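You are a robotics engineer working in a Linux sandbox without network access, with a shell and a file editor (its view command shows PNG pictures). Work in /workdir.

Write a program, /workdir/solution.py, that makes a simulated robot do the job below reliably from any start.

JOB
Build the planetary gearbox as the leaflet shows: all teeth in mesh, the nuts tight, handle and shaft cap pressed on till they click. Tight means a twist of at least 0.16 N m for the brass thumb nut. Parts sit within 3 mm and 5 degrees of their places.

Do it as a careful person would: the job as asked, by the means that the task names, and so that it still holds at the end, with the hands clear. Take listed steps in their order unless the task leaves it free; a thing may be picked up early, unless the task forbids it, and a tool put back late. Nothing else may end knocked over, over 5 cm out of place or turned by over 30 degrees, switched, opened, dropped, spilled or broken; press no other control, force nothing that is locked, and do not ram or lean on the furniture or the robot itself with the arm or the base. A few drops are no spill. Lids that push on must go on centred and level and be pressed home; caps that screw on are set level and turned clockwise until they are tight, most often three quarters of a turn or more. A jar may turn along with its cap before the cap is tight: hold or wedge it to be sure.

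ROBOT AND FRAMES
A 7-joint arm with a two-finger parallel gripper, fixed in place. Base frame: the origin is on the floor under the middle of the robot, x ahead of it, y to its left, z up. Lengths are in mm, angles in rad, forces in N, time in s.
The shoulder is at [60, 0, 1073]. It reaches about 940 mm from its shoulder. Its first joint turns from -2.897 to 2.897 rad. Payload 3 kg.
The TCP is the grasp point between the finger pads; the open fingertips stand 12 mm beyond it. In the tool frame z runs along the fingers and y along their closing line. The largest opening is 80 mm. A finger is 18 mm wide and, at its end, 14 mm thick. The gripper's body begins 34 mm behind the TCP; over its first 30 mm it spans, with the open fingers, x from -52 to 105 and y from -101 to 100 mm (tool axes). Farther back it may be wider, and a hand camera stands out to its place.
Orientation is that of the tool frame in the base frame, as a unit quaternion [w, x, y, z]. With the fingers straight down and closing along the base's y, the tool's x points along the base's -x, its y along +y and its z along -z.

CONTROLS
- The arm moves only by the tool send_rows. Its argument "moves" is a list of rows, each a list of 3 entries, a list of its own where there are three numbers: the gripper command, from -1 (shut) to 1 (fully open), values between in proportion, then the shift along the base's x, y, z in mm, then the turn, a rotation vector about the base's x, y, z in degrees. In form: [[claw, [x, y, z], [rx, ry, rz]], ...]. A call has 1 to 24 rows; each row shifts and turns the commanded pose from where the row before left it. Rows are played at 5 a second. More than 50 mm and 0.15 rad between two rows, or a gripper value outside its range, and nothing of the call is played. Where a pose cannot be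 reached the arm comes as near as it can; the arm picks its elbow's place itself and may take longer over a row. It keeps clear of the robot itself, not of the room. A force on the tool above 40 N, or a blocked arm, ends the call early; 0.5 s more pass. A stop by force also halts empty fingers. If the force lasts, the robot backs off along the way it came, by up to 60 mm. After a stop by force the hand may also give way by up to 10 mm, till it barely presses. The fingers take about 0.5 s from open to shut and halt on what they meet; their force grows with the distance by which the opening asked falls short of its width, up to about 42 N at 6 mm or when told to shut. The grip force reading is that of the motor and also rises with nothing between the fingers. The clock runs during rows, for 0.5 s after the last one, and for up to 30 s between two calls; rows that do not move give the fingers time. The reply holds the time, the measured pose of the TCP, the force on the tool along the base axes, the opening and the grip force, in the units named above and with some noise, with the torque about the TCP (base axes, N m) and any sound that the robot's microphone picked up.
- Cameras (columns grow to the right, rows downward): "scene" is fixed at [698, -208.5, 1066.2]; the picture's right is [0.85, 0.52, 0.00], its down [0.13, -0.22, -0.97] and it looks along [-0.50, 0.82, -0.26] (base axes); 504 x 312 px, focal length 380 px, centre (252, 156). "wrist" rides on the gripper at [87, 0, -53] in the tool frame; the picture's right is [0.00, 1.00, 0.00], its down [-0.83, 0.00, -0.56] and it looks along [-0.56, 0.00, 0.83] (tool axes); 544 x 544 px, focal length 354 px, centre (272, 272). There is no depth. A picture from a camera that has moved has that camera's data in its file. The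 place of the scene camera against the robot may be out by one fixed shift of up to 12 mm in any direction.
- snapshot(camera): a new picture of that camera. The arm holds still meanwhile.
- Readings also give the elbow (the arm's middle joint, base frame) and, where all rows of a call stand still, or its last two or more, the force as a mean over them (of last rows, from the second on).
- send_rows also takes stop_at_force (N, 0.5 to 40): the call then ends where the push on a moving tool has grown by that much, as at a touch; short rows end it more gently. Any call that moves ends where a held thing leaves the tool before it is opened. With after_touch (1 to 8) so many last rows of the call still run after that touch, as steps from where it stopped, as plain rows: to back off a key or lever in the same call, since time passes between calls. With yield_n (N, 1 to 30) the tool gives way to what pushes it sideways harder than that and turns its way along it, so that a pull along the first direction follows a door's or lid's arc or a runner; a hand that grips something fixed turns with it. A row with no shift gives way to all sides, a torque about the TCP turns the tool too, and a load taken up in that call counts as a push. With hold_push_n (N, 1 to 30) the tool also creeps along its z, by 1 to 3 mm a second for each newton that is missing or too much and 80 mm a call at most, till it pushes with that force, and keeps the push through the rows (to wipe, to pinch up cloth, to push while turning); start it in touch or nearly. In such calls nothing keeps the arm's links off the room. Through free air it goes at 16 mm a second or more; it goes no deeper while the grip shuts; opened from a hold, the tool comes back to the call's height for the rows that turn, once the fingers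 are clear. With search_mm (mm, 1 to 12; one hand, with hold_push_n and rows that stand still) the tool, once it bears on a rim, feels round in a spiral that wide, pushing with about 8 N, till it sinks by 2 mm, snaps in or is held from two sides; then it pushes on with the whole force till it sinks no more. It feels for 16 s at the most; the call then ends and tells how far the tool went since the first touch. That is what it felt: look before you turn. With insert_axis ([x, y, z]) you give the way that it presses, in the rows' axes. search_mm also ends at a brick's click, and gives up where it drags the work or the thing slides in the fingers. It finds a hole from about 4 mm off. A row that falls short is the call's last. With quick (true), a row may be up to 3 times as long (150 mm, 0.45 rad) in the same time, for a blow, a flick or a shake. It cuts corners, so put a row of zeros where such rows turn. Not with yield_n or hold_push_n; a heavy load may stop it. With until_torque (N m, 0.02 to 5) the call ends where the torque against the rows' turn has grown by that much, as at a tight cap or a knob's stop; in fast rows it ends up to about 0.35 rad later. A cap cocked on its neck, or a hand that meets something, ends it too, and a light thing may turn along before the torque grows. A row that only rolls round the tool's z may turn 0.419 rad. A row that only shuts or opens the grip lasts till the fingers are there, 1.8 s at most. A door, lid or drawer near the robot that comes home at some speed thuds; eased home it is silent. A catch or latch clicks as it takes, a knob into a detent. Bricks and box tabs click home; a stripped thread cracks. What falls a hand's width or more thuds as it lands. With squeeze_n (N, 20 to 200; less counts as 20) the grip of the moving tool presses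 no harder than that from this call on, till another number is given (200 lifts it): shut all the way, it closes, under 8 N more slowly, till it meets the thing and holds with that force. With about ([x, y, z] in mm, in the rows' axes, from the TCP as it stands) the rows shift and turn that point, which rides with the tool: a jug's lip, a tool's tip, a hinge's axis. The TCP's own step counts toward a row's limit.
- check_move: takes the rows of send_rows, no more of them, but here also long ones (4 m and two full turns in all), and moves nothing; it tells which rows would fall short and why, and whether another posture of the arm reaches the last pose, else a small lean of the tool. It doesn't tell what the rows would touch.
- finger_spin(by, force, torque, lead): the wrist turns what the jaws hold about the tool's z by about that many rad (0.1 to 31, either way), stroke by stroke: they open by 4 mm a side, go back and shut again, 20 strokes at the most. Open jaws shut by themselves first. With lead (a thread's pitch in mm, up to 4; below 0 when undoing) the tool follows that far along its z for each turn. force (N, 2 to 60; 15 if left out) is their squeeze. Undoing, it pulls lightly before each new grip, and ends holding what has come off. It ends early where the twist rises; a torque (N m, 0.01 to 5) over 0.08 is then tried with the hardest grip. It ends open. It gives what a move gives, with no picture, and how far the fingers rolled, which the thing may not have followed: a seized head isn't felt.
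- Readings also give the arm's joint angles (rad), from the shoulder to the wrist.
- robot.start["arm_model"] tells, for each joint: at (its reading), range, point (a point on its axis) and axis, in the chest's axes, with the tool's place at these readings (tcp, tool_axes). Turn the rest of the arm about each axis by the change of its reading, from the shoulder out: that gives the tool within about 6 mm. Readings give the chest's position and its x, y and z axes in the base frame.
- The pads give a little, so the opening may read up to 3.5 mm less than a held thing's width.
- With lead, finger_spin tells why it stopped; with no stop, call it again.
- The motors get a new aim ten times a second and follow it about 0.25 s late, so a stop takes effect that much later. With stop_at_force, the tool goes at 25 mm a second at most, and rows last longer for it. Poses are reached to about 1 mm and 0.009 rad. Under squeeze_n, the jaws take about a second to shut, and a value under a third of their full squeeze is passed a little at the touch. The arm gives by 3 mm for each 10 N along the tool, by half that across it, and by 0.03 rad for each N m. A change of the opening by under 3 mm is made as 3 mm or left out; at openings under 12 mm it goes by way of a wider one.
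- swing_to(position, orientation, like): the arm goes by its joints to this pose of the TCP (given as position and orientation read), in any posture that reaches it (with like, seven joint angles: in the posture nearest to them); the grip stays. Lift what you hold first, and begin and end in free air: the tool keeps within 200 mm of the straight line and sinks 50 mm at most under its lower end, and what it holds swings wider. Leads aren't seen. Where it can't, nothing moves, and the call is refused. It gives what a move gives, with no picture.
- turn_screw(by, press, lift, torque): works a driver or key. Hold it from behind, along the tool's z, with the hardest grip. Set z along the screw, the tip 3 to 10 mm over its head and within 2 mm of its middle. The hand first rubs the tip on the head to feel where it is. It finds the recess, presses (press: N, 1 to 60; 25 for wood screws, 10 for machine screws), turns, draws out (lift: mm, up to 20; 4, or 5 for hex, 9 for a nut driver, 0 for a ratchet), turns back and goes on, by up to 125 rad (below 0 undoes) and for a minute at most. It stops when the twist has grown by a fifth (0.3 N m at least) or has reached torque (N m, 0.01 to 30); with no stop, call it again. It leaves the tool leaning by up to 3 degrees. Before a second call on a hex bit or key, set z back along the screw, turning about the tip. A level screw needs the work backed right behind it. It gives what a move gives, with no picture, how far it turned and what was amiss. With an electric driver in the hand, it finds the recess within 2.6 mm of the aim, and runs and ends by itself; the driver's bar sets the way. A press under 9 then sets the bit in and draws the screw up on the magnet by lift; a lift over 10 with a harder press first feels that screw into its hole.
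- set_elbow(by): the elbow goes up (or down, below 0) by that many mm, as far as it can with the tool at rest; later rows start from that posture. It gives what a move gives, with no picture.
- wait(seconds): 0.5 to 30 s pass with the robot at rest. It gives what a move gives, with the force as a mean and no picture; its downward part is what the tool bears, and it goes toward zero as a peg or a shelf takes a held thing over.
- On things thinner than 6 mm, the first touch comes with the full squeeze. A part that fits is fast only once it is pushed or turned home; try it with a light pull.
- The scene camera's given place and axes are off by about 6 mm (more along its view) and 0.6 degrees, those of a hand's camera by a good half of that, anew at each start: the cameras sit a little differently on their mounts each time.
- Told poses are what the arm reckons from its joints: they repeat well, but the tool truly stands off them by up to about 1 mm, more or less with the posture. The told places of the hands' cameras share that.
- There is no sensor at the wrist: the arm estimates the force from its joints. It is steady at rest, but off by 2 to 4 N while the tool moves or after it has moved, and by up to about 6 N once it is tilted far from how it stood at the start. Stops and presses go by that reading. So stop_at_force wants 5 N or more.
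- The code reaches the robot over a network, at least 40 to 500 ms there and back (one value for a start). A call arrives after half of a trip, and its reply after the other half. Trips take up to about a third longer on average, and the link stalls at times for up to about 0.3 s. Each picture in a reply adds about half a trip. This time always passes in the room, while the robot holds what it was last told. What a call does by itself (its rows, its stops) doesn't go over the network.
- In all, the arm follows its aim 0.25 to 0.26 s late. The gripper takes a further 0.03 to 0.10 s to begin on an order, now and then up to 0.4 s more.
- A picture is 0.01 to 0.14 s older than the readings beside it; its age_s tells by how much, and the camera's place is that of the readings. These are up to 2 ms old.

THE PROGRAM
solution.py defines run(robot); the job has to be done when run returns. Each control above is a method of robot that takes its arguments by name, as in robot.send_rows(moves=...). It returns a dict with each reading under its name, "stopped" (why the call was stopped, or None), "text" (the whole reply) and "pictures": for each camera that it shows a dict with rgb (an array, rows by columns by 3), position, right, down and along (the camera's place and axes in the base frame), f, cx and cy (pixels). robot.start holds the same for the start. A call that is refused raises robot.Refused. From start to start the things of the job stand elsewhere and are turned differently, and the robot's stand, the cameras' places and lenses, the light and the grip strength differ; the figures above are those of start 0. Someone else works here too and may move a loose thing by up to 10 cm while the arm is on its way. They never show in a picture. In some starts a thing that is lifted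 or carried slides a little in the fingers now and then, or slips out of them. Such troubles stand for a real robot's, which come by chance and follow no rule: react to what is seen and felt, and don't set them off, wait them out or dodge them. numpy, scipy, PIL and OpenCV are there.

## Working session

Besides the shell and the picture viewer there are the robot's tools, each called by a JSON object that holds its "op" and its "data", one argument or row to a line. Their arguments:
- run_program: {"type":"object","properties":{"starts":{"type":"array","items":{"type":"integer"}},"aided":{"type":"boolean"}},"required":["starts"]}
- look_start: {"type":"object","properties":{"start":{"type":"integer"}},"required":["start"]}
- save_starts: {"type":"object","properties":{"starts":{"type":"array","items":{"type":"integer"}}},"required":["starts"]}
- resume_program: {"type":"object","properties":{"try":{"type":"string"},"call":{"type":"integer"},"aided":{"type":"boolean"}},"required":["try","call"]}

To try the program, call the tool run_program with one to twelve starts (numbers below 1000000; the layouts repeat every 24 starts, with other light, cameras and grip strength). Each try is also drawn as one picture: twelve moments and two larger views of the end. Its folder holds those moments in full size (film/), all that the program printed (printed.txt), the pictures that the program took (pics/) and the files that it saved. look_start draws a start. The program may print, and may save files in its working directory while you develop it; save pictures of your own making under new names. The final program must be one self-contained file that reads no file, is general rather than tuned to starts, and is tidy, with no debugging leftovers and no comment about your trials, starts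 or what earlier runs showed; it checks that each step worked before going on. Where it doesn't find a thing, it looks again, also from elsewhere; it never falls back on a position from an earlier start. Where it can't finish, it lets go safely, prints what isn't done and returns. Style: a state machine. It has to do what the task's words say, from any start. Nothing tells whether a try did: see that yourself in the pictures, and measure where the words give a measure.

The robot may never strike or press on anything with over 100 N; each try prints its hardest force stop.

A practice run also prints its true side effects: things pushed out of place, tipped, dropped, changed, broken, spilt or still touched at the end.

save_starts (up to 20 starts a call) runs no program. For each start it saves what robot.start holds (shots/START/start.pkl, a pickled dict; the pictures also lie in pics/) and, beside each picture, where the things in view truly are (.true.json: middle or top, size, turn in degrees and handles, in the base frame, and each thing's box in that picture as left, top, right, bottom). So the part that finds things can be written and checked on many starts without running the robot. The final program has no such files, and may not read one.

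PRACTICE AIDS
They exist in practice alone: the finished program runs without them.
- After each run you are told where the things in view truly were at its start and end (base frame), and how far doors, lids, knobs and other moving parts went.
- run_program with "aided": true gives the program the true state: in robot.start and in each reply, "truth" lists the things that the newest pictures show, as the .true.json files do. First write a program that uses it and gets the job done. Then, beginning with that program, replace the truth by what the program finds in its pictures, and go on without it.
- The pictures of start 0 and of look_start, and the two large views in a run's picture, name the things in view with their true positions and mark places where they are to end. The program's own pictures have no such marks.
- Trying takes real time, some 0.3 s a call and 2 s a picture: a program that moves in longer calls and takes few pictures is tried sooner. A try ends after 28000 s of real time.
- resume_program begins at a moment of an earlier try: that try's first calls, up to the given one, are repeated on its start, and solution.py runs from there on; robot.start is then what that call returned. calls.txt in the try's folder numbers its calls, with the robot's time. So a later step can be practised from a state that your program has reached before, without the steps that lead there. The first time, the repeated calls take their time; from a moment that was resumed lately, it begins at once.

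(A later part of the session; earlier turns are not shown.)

```bash
cd /workdir; sed -n 1,520p dev/m7_job.py
```

```text
# ----------------------------------------------------------------------------------------------
# The job, as a state machine: each state is a method that returns the next one.
# ----------------------------------------------------------------------------------------------

SURE, LIKELY = 0.5, 0.36
NUT_TURNS, PITCH = 6.1, 1.0
NUT_TWIST = 0.26  # the 0.16 N m asked for, and as much again as the reading scatters
PRESSED = {BEARING: 12, CAP: 0, HANDLE: 0}  # the push fits, and the opening of the fingers that press them home
SNUG = (*PRESSED, NUT)  # the parts that have to meet their seat within a millimetre


class Dropped(Exception):
    """The part has left the fingers."""


class Slipped(Exception):
    """The fingers have lost their place on the part, but still hold it by something."""


class Stuck(Exception):
    """The job cannot go on."""


class Part:
    """A loose part, and the grasps that have failed on it."""

    def __init__(self, kind, pose):
        self.kind, self.pose = kind, pose
        self.failed, self.ends_known = [], kind.shape not in (CAP, HANDLE)

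    @property
    def middle(self):
        return apply(self.pose, self.kind.shape.middle)


class Job:
    def __init__(self, robot):
        self.robot, self.arm = robot, Arm(robot)
        self.box = self.room = None
        self.loose, self.missed = [], []  # the parts that lie about, and where one was looked for in vain
        self.part = self.grasp = self.width = None  # the part in work, the tool's pose on it and its width there
        self.clearance = 13  # how much wider than the part the fingers open
        self.gripped, self.sag = None, 0  # the opening as it was gripped, and how much lower than known it may hang
        self.held = self.taken = None  # the part's pose in the tool frame, as last seen and as it was gripped
        self.last_held = self.last_seen = None
        self.views, self.turned = [], 0  # the pictures of the seat, and the turn that the carrier is to be given
        self.seated_tool, self.drop = None, 0.0  # the tool's pose with the part seated, and how far the hand stays above it
        self.started = self.fastened = self.hexagon_seen = False
        self.setbacks = self.misses = self.blocked = 0
        self.popped, self.redone, self.doubts = False, [], []

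    def run(self):
        state = self.find_foot
        state = getattr(self, "first", state)  # dev
        while state:
            checkpoint(self, state)  # dev
            note("=====", state.__name__, self.box and self.box.done < len(self.box.steps) and self.box.step.kind.name, self.arm.reply["clock"], "call", CALLS[0])  # dev
            try:
                state = state()
            except Dropped:
                note("DROPPED")  # dev
                self.held, self.last_seen = None, self.arm.pose[:3, 3]
                state = self.search
            except Slipped:
                note("SLIPPED")  # dev
                self.gripped, self.sag = self.arm.gap, 20 + self.part.kind.shape.radius
                state = self.set_down
            except (Stuck, self.robot.Refused) as reason:
                print("Stopped:", reason)
                state = self.withdraw if state != self.withdraw else self.report

    # --- States: finding things ---------------------------------------------------------------

    def find_foot(self):
        """Finds the foot, from the scene picture or by looking round, and calibrates the hand camera on it."""
        arm = self.arm
        sight_fingers(arm.camera, [View(self.robot.start["pictures"]["wrist"], arm.camera, arm.gap)])
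        scene = View(self.robot.start["pictures"]["scene"], Camera(), None)
        places = [foot[:3, 3] for foot in self.feet_in(scene, arm.shoulder, 900, 30)[:2]]
        for place in places + [arm.around(640, bearing, TABLE) for bearing in (45, 0, 90, -45, 135, -90)]:
            self.go(self.over(place, 220, 0, -10, 70))
            view = arm.look()
            for foot in self.feet_in(view, place, 330, 9)[:2]:
                foot, _ = best_of(FOOT, [foot @ turn("z", a) for a in range(-60, 60, 3)], grid(4, 1), [view])
                foot, share = fit(FOOT, foot, [view], [4, 4, 2, 0.5, 0.5, 3])
                if share > SURE:
                    self.box = Gearbox(level(foot))
                    return self.survey
        raise Stuck("the foot was not found")

    def survey(self):
        """Looks at the foot from four sides and over the table on both sides of it."""
        arm, centre = self.arm, self.box.foot[:3, 3]
        close = []
        for roll, opening in ((150, 60), (70, 25), (-70, 45), (0, 80)):
            arm.opening = opening
            self.go(self.over(centre, 160, roll, 0, 10))
            close.append(arm.look())
        sight_fingers(arm.camera, close)
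        self.box.foot = calibrate(arm.camera, close, self.box.foot)
        rim = apply(self.box.foot, [polar(r, a) for r in (98, 104) for a in range(0, 360, 6)])
        arm.camera.white = np.median(np.vstack([v.read(v.project(rim[v.shows(rim)])) for v in close]), 0)
        views = self.sweep(((-110, -15, (-130, -260, -380)), (20, -5, (-320, -170, 0, 170, 320, 440)), (-110, -15, (370, 250, 130))))
        self.box = Gearbox(calibrate(arm.camera, close + [v for v in views if v.shows(centre)], self.box.foot))
        note("FOOT", self.box.foot[:3, 3], yaw_of(self.box.foot), "mount", difference(arm.camera.mount, NOMINAL_MOUNT), arm.camera.white)  # dev
        self.room = Surroundings(close + views, self.box.foot)
        for kind in KINDS.values():
            for part in self.detect(kind, views, centre, 560, [self.room.table + BOARD + min(0.6 * kind.shape.top, 16)]):
                self.room.add_spot(part.middle, kind.shape.radius)
        return self.choose

    def search(self):
        """Looks for a part that was dropped or moved: first where it was last seen, then all over the table."""
        self.setback("it cannot be found")
        self.started = self.fastened = False
        arm, kind, centre = self.arm, self.box.step.kind, self.last_seen
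        if self.part in self.loose:
            self.loose.remove(self.part)
            self.missed.append(self.part.middle)
        arm.opening = 80
        views = []
        for radius, stands in ((150, ((150, -50, 0, 30), (190, 40, -15, 40), (150, 0, -15, 110))),
                               (240, ((200, -80, 0, 0), (200, 80, 0, 0), (220, 0, -20, 160)))):
            if centre is not None:
                views += self.look_from([self.over(centre, *stand) for stand in stands])
            if views:
                self.locate_gearbox(views)
                if self.detect(kind, views, centre, radius, self.room.table + np.arange(8, 90, 12), True):
                    return self.choose
        for rows in (((-110, -15, (-380, -260, -130, 130, 250, 370)), (20, -5, (440, 320, 170, 0, -170, -320))),
                     ((-190, -15, (-480, -330, -180, 0, 180, 330, 480)), (-40, -5, (580, 500, -450, -540)))):
            views += self.sweep(rows)
            self.locate_gearbox(views)
            if self.detect(kind, views, self.box.foot[:3, 3], 660, self.room.table + np.array([8, 20, 40]), True):
                return self.choose
        if self.missed:
            self.missed = []
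            return self.search
        raise Stuck(f"no {kind.name} was found")

    # --- States: taking a part ----------------------------------------------------------------

    def choose(self):
        """Picks the loose part for the next step, and a grasp that suits its seat too."""
        box, shape = self.box, self.box.step.kind.shape
        if box.done == len(box.steps):
            return self.inspect
        parts = [part for part in self.loose if part.kind is box.step.kind]
        for part in parts:
            if not self.started and (self.is_started(part.pose) or self.is_seated(part.pose)):
                self.loose.remove(part)
                if shape not in SNUG:
                    return self.finish(part.pose)
                self.part, self.started = part, True
        if shape is HANDLE and abs(box.crank_offset()) > 8 and self.setbacks < 6:
            self.turned = -round(box.crank_offset())
            return self.steer
        if self.started:
            return self.regrip if shape is NUT else self.press
        if not parts:
            self.part = self.last_seen = None
            return self.search
        fallen = [part for part in parts if apart(part.pose, box.foot) < 88]
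        if shape in (BEARING, RING) and not fallen:
            self.turned = self.carrier_turn()
            if self.turned or np.linalg.norm(box.tip) > 2:
                return self.steer
        if shape is CRANK and not self.hexagon_seen:
            return self.sight_hexagon
        plans = [(plan, part) for part in fallen or parts for plan in [self.plan(part)] if plan]
        if not plans:
            self.part = (fallen or parts)[0]
            return self.make_way
        (_, self.grasp, self.width, self.clearance), self.part = min(plans, key=lambda item: item[0][0])
        return self.approach if self.part.ends_known else self.tell_ends

    def make_way(self):
        """No grasp is left on the part: turns the carrier off it, tries the failed grasps anew or looks again."""
        part = self.part
        self.turned = self.freeing_turn(part) if part.kind.shape is BEARING and apart(part.pose, self.box.foot) < 88 else 0
        if self.turned:
            return self.steer
        if part.failed:
            part.failed = []
            return self.choose
        self.blocked += 1
        if self.blocked > 2:
            raise Stuck(f"the hand cannot get at the {part.kind.name}")
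        self.last_seen = part.middle
        return self.search

    def sight_hexagon(self):
        """Measures the turn of the sun's hexagon, which the crank will hide."""
        box, self.arm.opening = self.box, 80
        views = self.look_from([self.over(box.foot[:3, 3], 135, roll, 0, 0) for roll in (60, -30)])
        self.locate_gearbox(views)
        box.measure_hexagon(views)
        self.hexagon_seen = True
        return self.choose

    def tell_ends(self):
        """Looks at both ends of the cap or the handle to find out where the hole is."""
        arm, part, views = self.arm, self.part, []
        arm.opening, axis = 80, part.pose[:3, 2]
        for normal in (axis, -axis):
            stands = [self.aimed(part.middle, 135, yaw, lean) for yaw in range(0, 360, 15) for lean in (0, -15)]
            stands = [(unit(apply(tool, NOMINAL_MOUNT[:3, 3]) - part.middle) @ normal - abs(arm.posture(tool)[3]) / 2000, tool)
                      for tool in stands if self.reaches(tool) and overlap(tool, hand_boxes(80), self.obstacles(), 8) < -5]
            facing, tool = max(stands, key=lambda stand: stand[0], default=(0, None))
            if facing > 0.35:
                self.go(tool)
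                views.append(arm.look())
                if not self.resight(views[-1]):
                    return self.search
                if abs(part.pose[:3, 2] @ axis) < 0.9:
                    self.setback("it keeps moving")
                    return self.choose
        part.pose, part.ends_known = oriented(part.kind, part.pose, views, []), True
        return self.choose

    def approach(self):
        """Looks at the part from above, comes down round it and looks again. A round part is first seen from the side."""
        arm, part = self.arm, self.part
        kind, before, hover = part.kind, part.pose, shift(0, 0, 48) @ self.grasp
        arm.opening = min(80, self.width + 34)
        self.go(hover if kind.period else self.rolled(hover))
        views = [arm.look()]
        if not self.resight(views[0]):
            return self.search
        change = difference(part.pose, before)
        if np.linalg.norm(change[:3]) > 7 or np.linalg.norm(swing(part.pose[:3, 2], before[:3, 2])) > 9:
            self.setback("it keeps moving")
            return self.choose
        arm.opening = min(80, self.width + self.clearance)
        if not kind.period:
            self.go(hover)
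        arm.trim(shift(0, 0, 32) @ self.grasp_now(before))
        if arm.trim(shift(0, 0, 5) @ self.grasp_now(before), 4, stop_at_force=8):
            views.append(arm.look())
            tilt = 0.4 if tilt_of(part.pose) < 2 else 3
            spin = 3 if kind.period or tilt > 1 else 0.01
            part.pose, share = fit(kind.shape, part.pose, views, [3, 3, 3, tilt, tilt, spin], self.neighbours(part), 7)
            note("DOWN", difference(part.pose, before), share, part.pose[:3, 3]); mark(views[1], "down", [(kind.shape, part.pose)])  # dev
            if share < LIKELY - 0.06:
                self.last_seen = part.middle
                arm.rise(40)
                return self.search
            grasp = self.grasp_now(before)
            if arm.trim(grasp, 2.5, stop_at_force=8) or arm.pose[2, 3] - grasp[2, 3] < 1.5:
                self.grasp = grasp
                return self.take
        self.setback("the fingers meet something on their way to it")
        part.failed.append(self.grasp)
        arm.rise(40)
        return self.choose

    def take(self):
        """Shuts the fingers on the part, which centres it between them, and lifts it."""
        arm, part = self.arm, self.part
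        held = shift(0, -(inverse(arm.pose) @ self.grasp)[1, 3], 0) @ inverse(arm.pose) @ part.pose
        arm.grip(0)
        if not -5 < arm.gap - self.width < 3:
            part.failed.append(self.grasp)
            self.last_seen = part.middle
            arm.grip(self.width + self.clearance)
            arm.rise(40)
            return self.search
        self.held = self.taken = held
        self.missed = []
        self.loose.remove(part)
        self.gripped, self.sag, self.misses = arm.gap, 0, 0
        arm.rise(14, 4)
        self.check_grip()
        return self.carry

    # --- States: putting it in its place ------------------------------------------------------

    def carry(self):
        """Takes the part to above its seat, clear of the gearbox wherever that may stand. A snug seat is first seen from the side."""
        step, place = self.box.step, self.placing(self.held, self.width)
        if not place:
            return self.set_down
        self.seated_tool, self.views = self.box.seat(step, place[1]) @ inverse(self.held), []
        above = shift(0, 0, 94 - step.height) @ self.seated_tool
        self.go(self.rolled(above) if step.kind.shape in SNUG else above)
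        return self.align

    def align(self):
        """Measures the seat and the held part in one picture, and brings the part just over the seat."""
        arm, box, step = self.arm, self.box, self.box.step
        view, snug = arm.look(), step.kind.shape in SNUG
        view.load = [(step.kind.shape, view.tool @ self.held)]
        self.views = self.views[:1] + [view]
        if not box.measure(self.views) and len(self.views) == 1:
            self.setback("the gearbox cannot be made out")
            self.refind_gearbox()
            return self.carry
        if not self.resight_held(view):
            raise Slipped
        box.recount(self.views, 0)
        mark(view, "align", box.bodies() + [(step.kind.shape, view.tool @ self.held)])  # dev
        place = self.placing(self.held, self.width, self.seated_tool)
        if not place:
            return self.set_down
        _, twist, self.drop = place
        self.seated_tool = box.seat(step, twist) @ inverse(self.held)
        offset = difference(arm.pose, self.seated_tool)
        note("OFFSET", offset, "drop", self.drop)  # dev
        far = np.linalg.norm(offset[:2]) > 8 or np.linalg.norm(offset[3:]) > 10
        if far:
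            if not snug or len(self.views) > 1:
                self.setback("its seat keeps moving")
            self.go(shift(0, 0, 94 - step.height) @ self.seated_tool)
        if self.left() > step.depth + 22:
            arm.trim(shift(0, 0, self.left() - 3) @ self.seated_tool)
            clear = arm.trim(shift(0, 0, step.depth + 7) @ self.seated_tool, 5, stop_at_force=10)
            self.check_grip()
            return self.align if clear else self.back_off
        if far:
            return self.align
        for height in (5.5, 4, 2.5, 1.2):
            arm.trim(shift(0, 0, step.depth + height) @ self.seated_tool)
            self.check_grip()
            if apart(arm.pose, self.seated_tool) < (0.3 if snug else 0.5):
                break
        note("AIMED", difference(arm.pose, self.seated_tool))  # dev
        return self.start if step.kind.shape in PRESSED else self.lower

    def lower(self):
        """Lets the part down onto its shaft, pin or posts as far as the hand can follow it, feeling for the hole and the mesh."""
        arm, step = self.arm, self.box.step
        shape, entered = step.kind.shape, max(step.depth - 6, self.drop)
        shifts = [shift(polar(radius, angle)) for radius, pitch in ((0.9, 60), (1.8, 40)) for angle in range(0, 360, pitch)]
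        if not self.probe([] if shape in (PLANET, CRANK, NUT) else shifts[:15 if self.misses else 6], entered, step.depth - 2.5, 1.5, 8):
            if shape is NUT:
                arm.feel(8, -UP)
                self.check_grip()
                self.seated_tool = shift(*difference(arm.pose, self.seated_tool)[:2], 0) @ self.seated_tool
                self.descend(entered, 1.5, 8)
            if self.left() > step.depth - 2.5 and shape is not CRANK:
                return self.back_off
        if shape is NUT:
            return self.spin
        centre = shift((self.seated_tool @ self.held)[:3, 3])
        sizes = {PLANET: (4, 8, 12), SUN: (4, 8, 12), CRANK: (5, 10, 16, 22, 28)}.get(shape, ())
        twists = [centre @ turn("z", sign * size) @ inverse(centre) for size in sizes for sign in (1, -1)]
        if self.probe([np.eye(4), *twists], self.drop or -1, self.drop + 2.2, 3, 9 if twists else 12):
            return self.release
        return self.back_off

    def back_off(self):
        """Lifts a part that did not go down, to look at it again."""
        self.setback("it does not go onto its seat")
        self.misses, self.hexagon_seen, self.views = self.misses + 1, False, []
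        self.arm.rise(max(self.box.step.depth + 8 - self.left(), 5), 5)
        self.check_grip()
        if self.misses > (1 if self.box.step is self.box.crank else 2):
            return self.set_down
        return self.carry if self.box.step.kind.shape in SNUG else self.align

    def spin(self):
        """Runs the nut down its stud, in strokes as long as the wrist and the room allow."""
        arm, wanted = self.arm, 360 * (NUT_TURNS if self.held is not None else np.clip(self.left() / PITCH + 0.5, 1, NUT_TURNS))
        first, angle, turned, self.held = arm.aim, 0.0, 0.0, None
        back, forth = (self.free_roll(first, self.width + 10, limit) for limit in (-330, 330))
        if forth - back < 70:
            raise Stuck("there is no room to turn the nut")
        while turned < wanted:
            if arm.opening or forth < 60:
                arm.roll(first, angle, back, self.width + 10)
                angle = back
            stroke = min(forth - angle, max(wanted - turned, 30))
            turned += stroke
            first = shift(0, 0, -min(PITCH * stroke / 360, max(self.left(), 0))) @ first
            arm.roll(first, angle, angle + stroke, 0)
            angle, arm.opening = angle + stroke, self.width + 10
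        arm.roll(first, angle, np.clip(angle, back, forth - 60), self.width + 10)
        return self.tighten

    def regrip(self):
        """Brings the open fingers round a nut that sits on its stud."""
        arm, box, step = self.arm, self.box, self.box.step
        point, yaw, self.width = step.kind.grips[0]
        self.last_held = inverse(hand(point, yaw) @ shift(0, 0, -FINGERTIP))
        place = self.placing(self.last_held, self.width + 6)
        if not place:
            raise Stuck("the hand cannot get at the nut")
        arm.opening = self.width + 12
        self.go(shift(0, 0, 35) @ box.seat(step, place[1]) @ inverse(self.last_held))
        pose, share = self.sight_on_seat([arm.look()])
        if share < LIKELY or not self.is_started(pose):
            self.last_seen = pose[:3, 3]
            return self.search
        self.seated_tool = box.seat(step, place[1]) @ inverse(self.last_held)
        for height in (25, max(self.misfit(pose)[1], 0)):
            arm.trim(shift(0, 0, height) @ self.seated_tool, 4, stop_at_force=8)
        return self.spin

    def tighten(self):
        """Turns the nut on in small steps until the twist has risen enough, and a little farther."""
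        arm = self.arm
        twists = [arm.twist()]
        arm.grip(0)
        while len(twists) < 20 and not self.fastened:
            arm.play([arm.aim @ turn("z", 2.5)])
            twists.append(arm.twist())
            self.fastened = twists[-1] - min(twists) > NUT_TWIST
        arm.play([arm.aim @ turn("z", angle) for angle in (2.5, 5)])
        arm.grip(self.width + 10)
        note("TWIST", self.fastened, np.array(twists))  # dev
        self.misses += 1
        return self.retreat if self.fastened or self.misses > 5 else self.spin

    def start(self):
        """Pushes a bearing, the cap or the handle on until it stays there, following the carrier if that tips."""
        arm, box, step = self.arm, self.box, self.box.step
        self.descend(step.depth - 1.8, 1.5, 8)
        self.rock(box.pressed_tip())
        axis, touch = box.seat(step)[:3, 2], arm.pose
        if self.misses:
            arm.feel(12, -axis)
            self.listen()
            self.check_grip()
        for force in (9, 13, 17):
            if np.linalg.norm(arm.pose[:3, 3] - touch[:3, 3]) < 6 and not self.fastened:
                arm.push(force, 1.2, -axis)
                self.listen()
                self.check_grip()
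        arm.push(4, 1.6, -axis)
        view = arm.look()
        view.load = [(step.kind.shape, view.tool @ self.held)]
        box.measure([view])
        self.resight_held(view)
        aside, height, tilt = self.misfit(arm.pose @ self.held)
        note("STARTED", np.array([aside, height, tilt])); mark(view, "start", box.bodies() + [(step.kind.shape, view.tool @ self.held)])  # dev
        if not self.fastened and (height > step.depth - 3.2 or tilt > 12 and height > step.depth - 5):
            self.rock(0.55 * box.tip)
            return self.back_off
        self.held, self.started = None, True
        arm.grip(self.width + 10)
        arm.line(shift(18 * axis) @ arm.aim, 6)
        box.tip = 0.55 * box.tip
        return self.press

    def press(self):
        """Pushes the started part home with the fingertips."""
        arm, box, step = self.arm, self.box, self.box.step
        shape, plan = step.kind.shape, self.pressing(arm.pose)
        if not plan:
            if shape is not BEARING:
                raise Stuck(f"the hand cannot press the {step.kind.name} home")
            self.turned = self.carrier_turn()
            return self.steer
        arm.opening, touch = PRESSED[shape], plan[1]
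        self.go(shift(0, 0, step.depth + 18) @ box.seat(step) @ touch)
        pose, share = self.sight_on_seat([arm.look()])
        aside, height, tilt = self.misfit(pose)
        if share < LIKELY - 0.06 or aside > 2.8 or tilt > 20:
            self.last_seen = pose[:3, 3]
            return self.search
        for clearance in (9, 3, 0.5):
            arm.trim(box.seat(step) @ shift(0, 0, height + clearance) @ touch, 6, stop_at_force=12)
        self.rock(box.pressed_tip())
        seat = box.seat(step)
        self.seated_tool, self.last_held = seat @ touch, inverse(touch)
        for force in (23, 30, 30):
            arm.push(force, 2.4, -seat[:3, 2])
            self.listen()
            note("PRESSED", self.left(), self.fastened)  # dev
            if self.fastened or shape is BEARING and self.left() < 0.3:
                break
        arm.push(4, 1.6, -seat[:3, 2])
        arm.line(shift((step.depth + 4) * seat[:3, 2]) @ arm.aim, 5)
        box.tip = 0.55 * box.tip
        return self.retreat

    def steer(self):
        """Takes the carrier by a pin or the crank by its arm, sets it level and turns it to where the next step needs it."""
        arm, box, turned = self.arm, self.box, self.turned
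        step, width = (box.crank, 16) if box.crank in box.seated else (box.carrier, 7.7)
        self.setback(f"the {step.kind.name} does not stay where it is put")
        arm.opening, hold = width + 10.5, self.steering(step, width + 10.5, turned)
        before = box.seat(step) @ hold
        self.go(shift(0, 0, 28) @ before)
        if not box.measure([arm.look()]) or apart(before, box.seat(step) @ hold) > 12:
            self.refind_gearbox()
            return self.choose
        if all([arm.trim(box.seat(step) @ shift(0, 0, height) @ hold, 6, stop_at_force=8) for height in (13, 0)]):
            if np.linalg.norm(box.tip) > 2:
                arm.grip(0)
                self.rock(0 * UP)
            arm.grip(width + 4.3)
            if turned:
                angles = np.linspace(0, turned + np.copysign(3, turned), 2 + abs(turned) // 6)[1:]
                arm.play([box.motion(box.tip, angle) @ arm.aim for angle in angles])
                box.angle += turned / step.ratio
        arm.grip(width + 10.5)
        arm.rise(40, 10)
        views = [arm.look()]
        box.measure(views)
        box.recount(views, self.started)
        return self.choose

    def release(self):
        self.held = None
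        self.arm.grip(self.width + 6)
        return self.retreat

    def retreat(self):
        self.arm.rise(max(35, 92 - self.box.step.height - self.left()), 10)
        self.arm.grip(80)
        return self.check

    def check(self):
        """Makes sure by sight that the part sits in its place, and that it has clicked or is tight if it has to."""
        arm, box, step = self.arm, self.box, self.box.step
        views = [arm.look()]
        twist = yaw_of(inverse(box.seat(step)) @ self.seated_tool @ self.last_held)
```

```bash
cd /workdir; sed -n 520,1051p dev/m7_job.py
```

```text
        twist = yaw_of(inverse(box.seat(step)) @ self.seated_tool @ self.last_held)
        while True:
            pose, share = self.sight_on_seat(views, twist)
            clicked = self.fastened and step.kind.shape in PRESSED and self.is_started(pose) and self.misfit(pose)[1] < 3
            seen = share > LIKELY - 0.04 or share > 0.25 and colour_score(step.kind, pose[None], views)[0] > 0.3
            if seen and (clicked or self.is_seated(pose)):
                if self.fastened or step.kind.shape not in (NUT, CAP, HANDLE):
                    return self.finish(pose)
                if self.started and self.misses > 0:
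                    self.doubts.append(f"the {step.kind.name} is down, but was not felt or heard to be fast")
                    return self.finish(pose)
            if share > LIKELY and self.is_started(pose):
                self.setback("it does not go home")
                self.started, self.misses = True, self.misses + 1
                return self.choose
            if len(views) == 2:
                self.last_seen = pose[:3, 3]
                return self.search
            self.go(self.over(pose[:3, 3], 140, 50 if arm.posture(arm.pose)[3] < 0 else -50, 0, 0))
            views.append(arm.look())

    def finish(self, pose):
        self.box.add(pose)
        self.listen()
        self.part, self.started, self.fastened = None, False, False
        self.setbacks = self.misses = self.blocked = 0
        return self.choose

    def set_down(self):
        """Puts the held part on a free spot of a board, as upright as the hand can get it, to take it anew."""
        arm, part = self.arm, self.part
        self.setback("it cannot be held in a way that fits")
        rest = self.resting(self.held, self.width, arm.pose[:3, 3])
        if not rest:
            raise Stuck(f"there is no place to put the {part.kind.name} down")
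        self.put_down(rest[1])
        pose = rest[1] @ self.last_held
        self.last_seen = apply(pose, part.kind.shape.middle)
        if self.sag or tilt_of(tidied(part.kind, pose)) > 30:
            return self.search
        part.pose = level(tidied(part.kind, pose))
        part.pose[2, 3], part.failed = self.room.table + BOARD, []
        self.loose.append(part)
        return self.choose

    # --- States: the end ----------------------------------------------------------------------

    def inspect(self):
        """Looks the finished gearbox over from two sides, and goes back to a part that has come off or loose."""
        box = self.box
        views = self.look_from([self.over(box.foot[:3, 3], 165, roll, 0, 10) for roll in (-45, 45)])
        self.locate_gearbox(views)
        bodies, amiss = box.bodies(), []
        for k, step in enumerate(box.steps, 1):
            if step.height > 50:
                shape, seat = bodies[k]
                pose, share = fit(shape, seat, views, [1, 1, 1, 1, 1, 2 if step.kind.period else 0.01], bodies[:k] + bodies[k + 1:], 4)
                error = difference(pose, seat)
                note("INSPECT", step.kind.name, error, share); mark(views[1], "inspect", bodies[::-1])  # dev
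                if share < LIKELY or np.linalg.norm(error[:3]) > 2.5 or tilt_of(pose) > 5 or shape is CAP and self.popped:
                    amiss.append(step)
        for step in amiss:
            if step.kind.shape in SNUG and step not in self.redone:
                box.reopen(step)
                self.redone.append(step)
                self.started, self.popped = True, self.popped and step.kind.shape is not CAP
                return self.choose
        self.doubts += [f"the {step.kind.name} is not seen in its place at the end" for step in amiss]
        return self.withdraw

    def withdraw(self):
        """Puts down what is still in the fingers and takes the hand away."""
        arm = self.arm
        try:
            if self.held is not None:
                arm.rise(max(0, self.room.table + 95 - lowest(self.part.kind.shape, arm.pose @ self.held)), 5)
                rest = self.resting(self.held, self.width, arm.pose[:3, 3])
                if rest:
                    self.put_down(rest[1])
        except (Dropped, Slipped):
            arm.grip(80)
        arm.rise(max(0, TABLE + 170 - arm.pose[2, 3]), 10)
        return self.report

    def report(self):
        box = self.box or Gearbox()
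        left = [step.kind.name for step in box.steps[box.done:]]
        print("Not fitted: " + ", ".join(left) + "." if left else "All parts of the gearbox are fitted.")
        for doubt in self.doubts:
            print("Not made sure of:", doubt)

    # --- Seeing -------------------------------------------------------------------------------

    def feet_in(self, view, centre, radius, spread):
        """Rough poses of the foot that a view suggests, the likeliest first."""
        points = [p for p in propose(BASE, [view], centre, radius, [TABLE + 8]) if 300 < self.arm.range(p) < 880 and view.shows(p)]
        found = [best_of(FOOT, [shift(*p[:2], TABLE) @ turn("z", a) for a in range(0, 120, 10)], grid(spread, spread / 9), [view])
                 for p in points[:10]]
        return [pose for pose, _ in sorted(found, key=lambda item: -item[1])]

    def locate_gearbox(self, views):
        """Follows the gearbox in those views that show it, also if it was pushed aside."""
        box = self.box
        views = nearest_views(views, box.foot[:3, 3], 2)
        if not views or box.measure(views):
            return
        for foot in self.feet_in(views[0], box.foot[:3, 3], 200, 9)[:2]:
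            foot[2, 3] = self.room.table
            turns = [shift(foot[:3, 3] - box.foot[:3, 3]) @ box.foot @ turn("z", a) for a in range(-60, 60, 2)]
            foot, _ = best_of(FOOT, turns, grid(4, 1), views, [(s, shift(foot[:3, 3] - box.foot[:3, 3]) @ p) for s, p in box.bodies()[1:]])
            before, box.foot = box.foot, foot
            if box.measure(views):
                return
            box.foot = before

    def refind_gearbox(self):
        self.locate_gearbox(self.look_from([self.over(self.box.foot[:3, 3], 200, roll, -10, 40) for roll in (-40, 40)]))

    def detect(self, kind, views, centre, radius, heights, tumbled=False):
        """Adds to the loose parts those of a kind that the views show and that are not yet known."""
        wanted = kind.count - sum(item.kind is kind for item in self.loose + self.box.seated)
        known = self.box.bodies() + [(part.kind.shape, part.pose) for part in self.loose]
        taken = cloud([body for body in known if body[0] is not FOOT])
        fixed = cloud([body for k, body in enumerate(known) if 0 < k <= self.box.done or body[0] is kind.shape])
        if kind.shape is HANDLE:
            views = [view.without(known[0], known[1:]) for view in views]
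        found, tried = [], 0
        for point in propose(kind, views, centre, radius, heights):
            near = nearest_views(views, point)
            if (len(near) < 2 or self.room.covers(point) or self.arm.range(point) > 930 or not tumbled and apart(point, self.box.foot) < 95
                    or kind.period <= 60 and np.linalg.norm(taken - point, axis=1).min(initial=99) < 6):
                continue
            others = [body for body in known if apart(body[1], point) < body[0].radius + 110]
            pose, share = recognise(kind, near, point, others, tumbled)
            tried += 1
            share -= 0.12 * sum(np.linalg.norm(place - point) < 22 for place in self.missed)
            if share > LIKELY and self.can_rest(kind, pose, fixed if tumbled and share > SURE else taken):
                found.append((share, Part(kind, pose)))
            note("  seen", kind.name, point, share, pose is not None and (pose[:3, 3], round(tilt_of(pose)), self.can_rest(kind, pose, taken)))  # dev
            if sum(share > 0.6 for share, _ in found) >= wanted or tried >= wanted + 6:
                break
        new = []
        for _, part in sorted(found, key=lambda item: -item[0]):
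            if len(new) < wanted and all(np.linalg.norm(part.middle - other.middle) > 12 for other in new):
                new.append(part)
        self.loose += new
        note("DETECT", kind.name, [(p.pose[:3, 3], round(tilt_of(p.pose))) for p in new])  # dev
        return new

    def can_rest(self, kind, pose, taken):
        """Tells whether a pose is one that something supports, and no other part's place."""
        bottom, middle = lowest(kind.shape, pose), apply(pose, kind.shape.middle)
        distance, small = apart(middle, self.box.foot), kind.shape.radius < 25
        ground = self.room.ground(middle) if small else self.room.table
        low = self.room.table + 8 if distance < 88 - kind.shape.reach else ground - 4
        high = self.room.table + (95 if distance < 90 + kind.shape.radius else 30)
        return low < bottom < high and kind.shape.contains(apply(inverse(pose), taken)).sum() < 25

    def neighbours(self, part):
        bodies = self.box.bodies() + [(other.kind.shape, other.pose) for other in self.loose if other is not part]
        return [body for body in bodies if apart(body[1], part.pose) < body[0].radius + 100]

    def resight(self, view):
        """Refines the pose of the part in work from near by. Tells whether it is still about there."""
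        part, kind, others = self.part, self.part.kind, self.neighbours(self.part)
        self.last_seen = part.middle
        flat = tilt_of(part.pose) < 2.5
        pose, _ = best_of(kind.shape, [level(part.pose) if flat else part.pose], grid(5, 0.7), [view], others)
        tilt = 0.3 if flat else 4
        pose, share = fit(kind.shape, pose, [view], [2, 2, 1.5, tilt, tilt, 4 if kind.period or not flat else 0.01], others, 4)
        note("RESIGHT", difference(pose, part.pose), share, colour_score(kind, pose[None], [view])); mark(view, "hover", [(kind.shape, pose)])  # dev
        if share < LIKELY + 0.06:
            other, better = recognise(kind, [view], part.middle, others)
            if better > share + 0.08:
                pose, share, part.ends_known = other, better, kind.shape not in (CAP, HANDLE)
        part.pose = oriented(kind, pose, [view], others)
        return share > LIKELY

    def resight_held(self, view):
        """Measures how the part sits in the fingers: as it was gripped, or else swivelled and slid along or across them."""
        kind, others, view.load = self.part.kind, self.box.bodies(), []
        across, spin = (1, 2) if kind.period else (0.3, 0.01)
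        pose, share = fit(kind.shape, view.tool @ self.taken, [view], [across, 0.5, 1, 0.7, 1.5, spin], others, 5, view.tool)
        note("HELD", difference(inverse(view.tool) @ pose, self.taken), share)  # dev
        angles = np.linspace(-1, 1, 17) * (40 if kind.period <= 60 else 20)
        turns = [view.tool @ shift(0, 0, 7) @ turn("y", a) @ shift(0, 0, -7) @ self.taken for a in angles]
        taken = self.taken  # dev
        for reach, sigma, margin in ((0.7, 0.6, 0.05), (8.4, 3, 0.09)):
            if share < 0.7 - margin * 2:
                shifts = [(x, 0, z) for x in np.arange(-reach, reach + 0.1, 0.7) for z in np.arange(-8, 10.1, 0.6)]
                slid, _ = best_of(kind.shape, turns, np.array(shifts) @ view.tool[:3, :3].T, [view], others)
                slid, better = fit(kind.shape, slid, [view], [sigma, 0.5, 3, 1.5, 6, spin], others, 4, view.tool)
                note("SLID", reach, difference(inverse(view.tool) @ slid, taken), better)  # dev
                if better > share + margin:
                    pose, share, self.taken = slid, better, inverse(view.tool) @ slid
        if share > 0.25:
            self.held = inverse(view.tool) @ pose
        view.load = [(kind.shape, view.tool @ self.held)]
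        return share > 0.25

    def sight_on_seat(self, views, twist=0.0):
        """Measures the gearbox and the next part, somewhere on the way down to its seat. Gives its pose and the fit's share."""
        box, step = self.box, self.box.step
        shape, period = step.kind.shape, step.kind.period
        box.measure(views, [(shape, box.seat(step, twist))])
        turns = [box.seat(step, twist + a) for a in (range(-12, 13, 3) if period else [0])]
        pose, _ = best_of(shape, turns, np.outer(np.arange(-2, step.depth, 0.7), turns[0][:3, 2]), views, box.bodies())
        pose, share = fit(shape, pose, views, [0.4, 0.4, 1, 1.5, 1.5, 3 if period else 0.01], box.bodies(), 3)
        note("ON SEAT", difference(pose, box.seat(step, twist)), share); mark(views[-1], "check", box.bodies() + [(shape, pose)])  # dev
        return pose, share

    def misfit(self, pose):
        """How far the next part stands aside from its seat's axis and above its seat, and its tilt."""
        error = inverse(self.box.seat(self.box.step)) @ tidied(self.box.step.kind, pose)
        return np.linalg.norm(error[:2, 3]), error[2, 3], tilt_of(error)

    def is_seated(self, pose):
        aside, height, tilt = self.misfit(pose)
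        return aside < 2.2 and -3.5 < height < (1.3 if self.box.step.kind.shape in PRESSED else 2.2) and tilt < 4.5

    def is_started(self, pose):
        aside, height, tilt = self.misfit(pose)
        return self.box.step.kind.shape in SNUG and aside < 2.5 and -3.5 < height < self.box.step.depth - 1 and tilt < 15

    # --- Planning -----------------------------------------------------------------------------

    def obstacles(self, but=None):
        bodies = self.box.bodies() + [(part.kind.shape, part.pose) for part in self.loose if part is not but]
        return np.vstack([cloud(bodies), self.room.points])

    def reaches(self, tool, spare=3):
        length, roll = self.arm.slack(tool)
        return length > spare and roll > 14

    def strain(self, tool):
        """A cost for poses that lean, or are near the end of the arm's reach or of the wrist's roll."""
        length, roll = self.arm.slack(tool)
        return (0.25 * tilt_of(tool @ FINGERS_DOWN) + 0.7 * max(0, 18 - length) + 0.2 * max(0, 40 - roll)
                + 0.02 * abs(self.arm.posture(tool)[3]))

    def plan(self, part):
        """The cheapest grasp on a part, as cost, pose of the tool, width and clearance. A tight one is the last resort."""
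        return (self.cheapest(part, grasps(part.kind, part.pose), 13, (9, 5, 2))
                or self.cheapest(part, edge_grasps(part.kind, part.pose), 7, (2, 0.7)))

    def cheapest(self, part, candidates, clearance, margins):
        points, own = self.obstacles(part), apply(part.pose, part.kind.shape.cloud)
        points = points[np.abs(points[:, :2] - part.middle[:2]).max(1) < 300]
        options = [(self.strain(tool), tool, width) for tool, width in candidates
                   if self.reaches(tool) and self.reaches(shift(0, 0, 60) @ tool) and underside(tool, BODY_BOXES) > self.room.table + 1
                   and all(np.linalg.norm(difference(tool, failed) / [9, 9, 9, 25, 25, 25]) > 1 for failed in part.failed)]
        best, weighed = None, 0
        for cost, tool, width in sorted(options, key=lambda option: option[0]):
< truncated lines 254-262 >
...[0] < best[0]):
                    best = cost + onward[0], tool, width, clearance
        note("PLAN", part.kind.name, clearance, best and (round(best[0], 1), self.arm.posture(best[1])))  # dev
        return best

    def placing(self, held, width, near=None):
        """The cheapest way to seat a held part, as cost, twist and the height from which it has to slide down."""
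        box, step = self.box, self.box.step
        if step.kind.shape is NUT and abs(apply(held, NUT.middle)[0]) > 1.5:
            return None
        points = np.vstack([cloud(box.bodies()[:1 if step.kind.shape is BEARING else None]), self.room.leaflet])
        boxes, options = hand_boxes(width + (10 if step.kind.shape in PRESSED else 6)), []
        for twist, cost in box.twists():
            if near is not None and not step.kind.period:
                twist += wrap(yaw_of(inverse(box.seat(step)) @ near @ held), 15)
            tool = box.seat(step, twist) @ inverse(held)
            if tool[2, 2] < (-0.997 if step.kind.shape is NUT else -0.84) and self.reaches(tool, 0) and self.reaches(shift(0, 0, 70) @ tool, 0):
                if step.kind.shape is NUT:
                    cost += 0.1 * abs(self.arm.posture(tool)[3] - 75)
                if near is not None:
                    cost += 12 * (np.linalg.norm(difference(tool, near)[3:]) > 8)
                options.append((cost + self.strain(tool), twist, tool))
        best, most = None, (0.5 if near is None else 1.5) if step.kind.shape in SNUG else step.depth - 9
        for cost, twist, tool in sorted(options, key=lambda option: option[0]):
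            if best and cost > best[0]:
                break
            if step.kind.shape is BEARING:
                tool = box.motion(box.pressed_tip()) @ shift(0, 0, 6) @ tool
                cost += self.strain(tool) if self.reaches(tool, 6) else np.inf
            drop = max(0.0, overlap(tool, boxes, points, 3 if near is None else 2))
            cost += drop + 0.2 * max(0.0, overlap(tool, boxes, points, 7) - drop)
            if drop < most and cost < (best[0] if best else np.inf):
                best = cost, twist, drop
        return best

    def pressing(self, near=None, turned=0):
        """The cheapest way to press the next part home, as cost and the tool's pose on the seated part."""
        box, step = self.box, self.box.step
        shape = step.kind.shape
        points = np.vstack([cloud([body for body in box.bodies() if body[0] not in (CARRIER, BEARING)]), self.room.leaflet])
        options = []
        for yaw in range(0, 360, 10):
            touch = hand([0, 0, shape.top + FINGERTIP], yaw)
            tool = box.motion(box.pressed_tip(), turned) @ box.seat(step) @ touch
            if self.reaches(tool, 8) and self.reaches(shift(0, 0, 60) @ tool):
                away = 0 if near is None else abs(self.arm.posture(tool)[3] - self.arm.posture(near)[3])
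                options.append((self.strain(tool) + 0.05 * away, touch, tool))
        for cost, touch, tool in sorted(options, key=lambda option: option[0]):
            if overlap(tool, hand_boxes(PRESSED[shape] + 2), points, 4) < -2:
                return cost, touch
        return None

    def carrier_turn(self):
        """How far to turn the carrier: so that the next bearing can be pressed on, and at last as the leaflet shows it."""
        if self.box.step.kind.shape is not BEARING:
            turned = round(wrap(60 - self.box.angle, 120))
            return turned if abs(turned) > 8 and self.setbacks < 3 else 0
        best = None
        for turned in sorted(range(-180, 180, 15), key=abs):
            cost = 0.05 * abs(turned) + 4 * (turned != 0)
            plan = self.pressing(None, turned) if not best or cost + 3 < best[0] else None
            if plan and (not best or cost + plan[0] < best[0]):
                best = cost + plan[0], turned
        if not best:
            raise Stuck("the hand cannot press a bearing onto the carrier")
        return best[1]

    def freeing_turn(self, part):
        """How far to turn the carrier so that the hand gets at a part that has fallen under it."""
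        angle = self.box.angle
        for turned in (25, -25, 50, -50):
            self.box.angle = angle + turned
            plan, self.box.angle = self.plan(part), angle
            if plan:
                return turned
        return 0

    def steering(self, step, opening, turned):
        """The best pose of the tool on the carrier or the crank to turn it from, with a free pin or the arm between the fingers."""
        box, options = self.box, []
        fixed = [body for body in box.bodies() if body[0] in (FOOT, NUT, CAP)]
        points = np.vstack([cloud(fixed + [(part.kind.shape, part.pose) for part in self.loose]), self.room.leaflet])
        motions = [np.eye(4)] + [box.motion(0 * UP, angle) for angle in np.linspace(0, turned, 7)]
        if step is box.crank:
            ways = itertools.product([0], [(26, 0, 1.5)], (0, 180), (0, 10, -10))
        else:
            ways = itertools.product(THIRDS, [(PIN_RADIUS, 0, 16.5)], (0, 180, 25, -25, 155, 205), (0, 10, -10))
        for angle, point, yaw, lean in ways:
            hold = turn("z", angle) @ hand(point, yaw, lean) @ shift(0, 0, -FINGERTIP)
            tools = [motion @ box.seat(step) @ hold for motion in motions]
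            rolls = [self.arm.posture(tool)[3] for tool in tools]
            if all(self.reaches(tool) for tool in tools) and np.abs(np.diff(rolls)).max() < 90:
                busy = 50 * (box.step.kind.shape is BEARING and angle == box.step.angle and self.started)
                options.append((max(map(self.strain, tools)) + 4 * (yaw % 180 > 0) + 0.2 * abs(lean) + busy, hold, tools))
        for _, hold, tools in sorted(options, key=lambda option: option[0]):
            if all(overlap(tool, hand_boxes(opening), points, 3) < 0 for tool in tools):
                return hold
        raise Stuck(f"the hand cannot get at the {step.kind.name}")

    def resting(self, held, width, near, part=None):
        """The cheapest way to put a held part down on a board, as cost and pose of the tool."""
        arm, room, kind = self.arm, self.room, (part or self.part).kind
        points = np.vstack([self.obstacles(part), room.boards + 2.5 * UP])
        tall = cKDTree(points[points[:, 2] > room.table + BOARD + 1][:, :2])
        ranges = np.linalg.norm(room.spots[:, :2] - arm.shoulder[:2], axis=1)
        costs = (np.linalg.norm(room.spots[:, :2] - near[:2], axis=1) + 2 * np.abs(ranges - 560)
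                 - 4 * np.minimum(room.room, kind.shape.radius + 25))
        free = tall.query(room.spots[:, :2])[0] > min(kind.shape.radius + 22, 60)
        spots = []
        for spot in room.spots[free][np.argsort(costs[free])]:
            if len(spots) < 3 and all(apart(spot, other) > 50 for other in spots):
                spots.append(spot)
        options = []
        for spot, lean in itertools.product(spots, (0, 8, -8, 15, -15, 20, 24, 28, -22, -30, -38, -45, -50)):
            tilt = tilt_of(tidied(kind, hand(spot, 0, lean) @ held))
            for roll in range(-90, 181, 45):
                tool = hand(spot, arm.bearing(spot) + roll, lean)
                middle = apply(tool @ held, kind.shape.middle)
                tool = shift(*(spot - middle)[:2], spot[2] - lowest(kind.shape, tool @ held)) @ tool
                options.append((tilt + 0.3 * self.strain(tool), tool))
        best = None
        for cost, tool in sorted(options, key=lambda option: option[0]):
            if best and cost > best[0]:
                break
            if (self.reaches(tool) and self.reaches(shift(0, 0, 60) @ tool)
                    and tall.query(apply(tool @ held, kind.shape.cloud[::5])[:, :2])[0].min() > 5):
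                drop = max(0.0, overlap(tool, hand_boxes(width + 13), points, 3),
                           room.table + BOARD + 1 - underside(tool, hand_boxes(20)))
                if drop < 8 and (not best or cost + 2 * drop < best[0]):
                    best = cost + 2 * drop, shift(0, 0, drop) @ tool
        return best and (best[0] + 80, best[1])

    def free_roll(self, tool, opening, limit):
        """How far toward a limit the tool can roll from a pose, within the wrist's range and clear of everything."""
        points, boxes, sign = self.obstacles(), hand_boxes(opening), np.sign(limit)
        points = points[np.linalg.norm(points[:, :2] - tool[:2, 3], axis=1) > 14]
        spare = 150 + sign * (self.arm.posture(tool)[3] - 45)
        angles = sign * np.linspace(0, np.clip(spare, 0, abs(limit)), 16)
        return float(next((a for a, b in zip(angles, angles[1:]) if overlap(tool @ turn("z", b), boxes, points, 3) > -1), angles[-1]))

    def rolled(self, tool):
        """The same pose rolled by up to a quarter turn, for a look from the side."""
        now = self.arm.posture(self.arm.pose)[3] - self.arm.posture(tool)[3]
        angles = [self.free_roll(tool, max(self.arm.opening, self.width) + 8, limit) for limit in (80, -80)]
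        angle = max(angles, key=lambda a: abs(a) - 0.1 * abs(a + now))
        return tool @ turn("z", angle)

    def grasp_now(self, before):
        """The planned grasp, carried along from the part's earlier pose to its present one."""
        return self.part.pose @ inverse(before) @ self.grasp

    def over(self, point, height, roll, lean, back):
        """A pose for looking at a point, at a height over the table and short of the point."""
        arm = self.arm
        bearing = arm.bearing(point)
        return arm.within_reach(hand(arm.around(max(arm.range(point) - back, 380), bearing, TABLE + height), bearing + roll, lean))

    @staticmethod
    def aimed(point, distance, yaw, lean):
        """The pose of the tool whose camera looks straight at a point."""
        return hand(point, yaw, lean) @ shift(-apply(NOMINAL_MOUNT, [0, 0, distance]))

    # --- Moving -------------------------------------------------------------------------------

    def go(self, goal):
        if not self.travel(goal):
            raise Stuck("the arm does not get where it should")

    def look_from(self, stands):
        """Takes a picture from each of those poses that the arm gets to."""
        return [self.arm.look() for stand in stands if self.travel(stand)]

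    def travel(self, goal):
        """Travels to a pose, as low as the hand and what it holds stay well clear of everything. Tells whether it got there."""
        arm = self.arm
        for _ in range(3):
            route = arm.route(arm.aim, goal)
            if self.held is not None:
                route = [shift(0, 0, min(arm.aim[2, 3], goal[2, 3]) - tool[2, 3]) @ tool for tool in route]
            rises = np.array([self.headroom(tool) for tool in route])
            heights = ndimage.maximum_filter1d(np.array([tool[2, 3] for tool in route]) + rises, 3)
            corners = [arm.within_reach(shift(0, 0, max(0, height - tool[2, 3])) @ tool, 0) for tool, height in zip(route, heights)]
            if apart(arm.aim, goal) < 3 and len(route) == 2:
                corners = []
            arrived = arm.follow(corners + [goal])
            self.check_grip()
            if arrived:
                return True
            arm.rise(30, 10)
        return False

    def headroom(self, tool):
        """How far a pose on the way has to be raised."""
        if not self.room:
            return 0.0
        boxes = hand_boxes(max(self.arm.gap, self.arm.opening))
        if self.held is not None:
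            boxes = np.vstack([boxes, box_round(self.part.kind.shape, shift(0, 0, self.sag) @ self.held)])
        floor = self.room.table + BOARD + 8 + max([24] + [part.kind.shape.top for part in self.loose])
        if apart(tool, self.box.foot) < 105 + (self.part.kind.shape.radius * 2 if self.held is not None else 45):
            floor = self.room.table + 94
        return max(0.0, floor - underside(tool, boxes), overlap(tool, boxes, self.obstacles(), 12) + 6)

    def sweep(self, rows):
        """Takes pictures along arcs round the shoulder, each given by range, lean and lengths from the foot."""
        arm, centre, stands = self.arm, self.box.foot[:3, 3], []
        for beyond, lean, lengths in rows:
            distance = np.clip(arm.range(centre) + beyond, 380, 770)
            bearings = arm.bearing(centre) + np.degrees(np.array(lengths) / distance)
            stands += [arm.within_reach(hand(arm.around(distance, a, TABLE + 220), a, lean)) for a in bearings]
        return self.look_from(stands)

    def left(self):
        """How far the tool still is above the pose in which the part is seated."""
        return self.arm.pose[2, 3] - self.seated_tool[2, 3]

    def descend(self, height, stride, force):
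        if self.left() > height + 0.3:
            self.arm.trim(shift(0, 0, height) @ self.seated_tool, stride, stop_at_force=force)
            self.check_grip()

    def probe(self, moves, height, enough, stride, force):
        """Descends to a height as aimed, and then under each of the moves, until the tool is low enough. Tells whether it is."""
        goal = self.seated_tool
        self.descend(height, stride, force)
        for move in moves:
            if self.left() >= enough:
                self.arm.rise(2)
                self.seated_tool = move @ goal
                self.arm.trim(shift(0, 0, self.left() + 1) @ self.seated_tool)
                self.descend(height, stride, force)
        return self.left() < enough

    def rock(self, tip):
        """Moves the tool along with the carrier, from its present tip to another."""
        arm, box = self.arm, self.box
        if np.linalg.norm(tip - box.tip) > 0.5:
            arm.play([box.motion(between) @ arm.aim for between in np.linspace(box.tip, tip, 7)[1:]])
            box.tip = tip

    def put_down(self, tool):
        arm = self.arm
        self.go(shift(0, 0, 12 + self.sag) @ tool)
        arm.trim(shift(0, 0, -1) @ tool, 2, stop_at_force=6)
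        self.held = None
        arm.grip(self.width + 13)
        arm.rise(45, 10)

    def check_grip(self):
        if self.held is not None:
            self.last_held = self.held
            if self.arm.gap < 3 or "left the tool" in (self.arm.reply["stopped"] or ""):
                raise Dropped
            if abs(self.arm.gap - self.gripped) > 4:
                raise Slipped

    def listen(self):
        """Notes what has been heard: the cap and the handle snap as they take, and the cap pops if it comes off."""
        sounds, self.arm.sounds = self.arm.sounds, ""
        self.fastened |= self.box.step.kind.shape in (CAP, HANDLE) and ("snap" in sounds or "click" in sounds)
        self.popped |= "pop" in sounds

    def setback(self, reason):
        self.setbacks += 1
        note("SETBACK", reason)  # dev
        if self.setbacks > 14:
            raise Stuck(f"{self.box.step.kind.name}: {reason}")


def run(robot):
    Job(robot).run()
```

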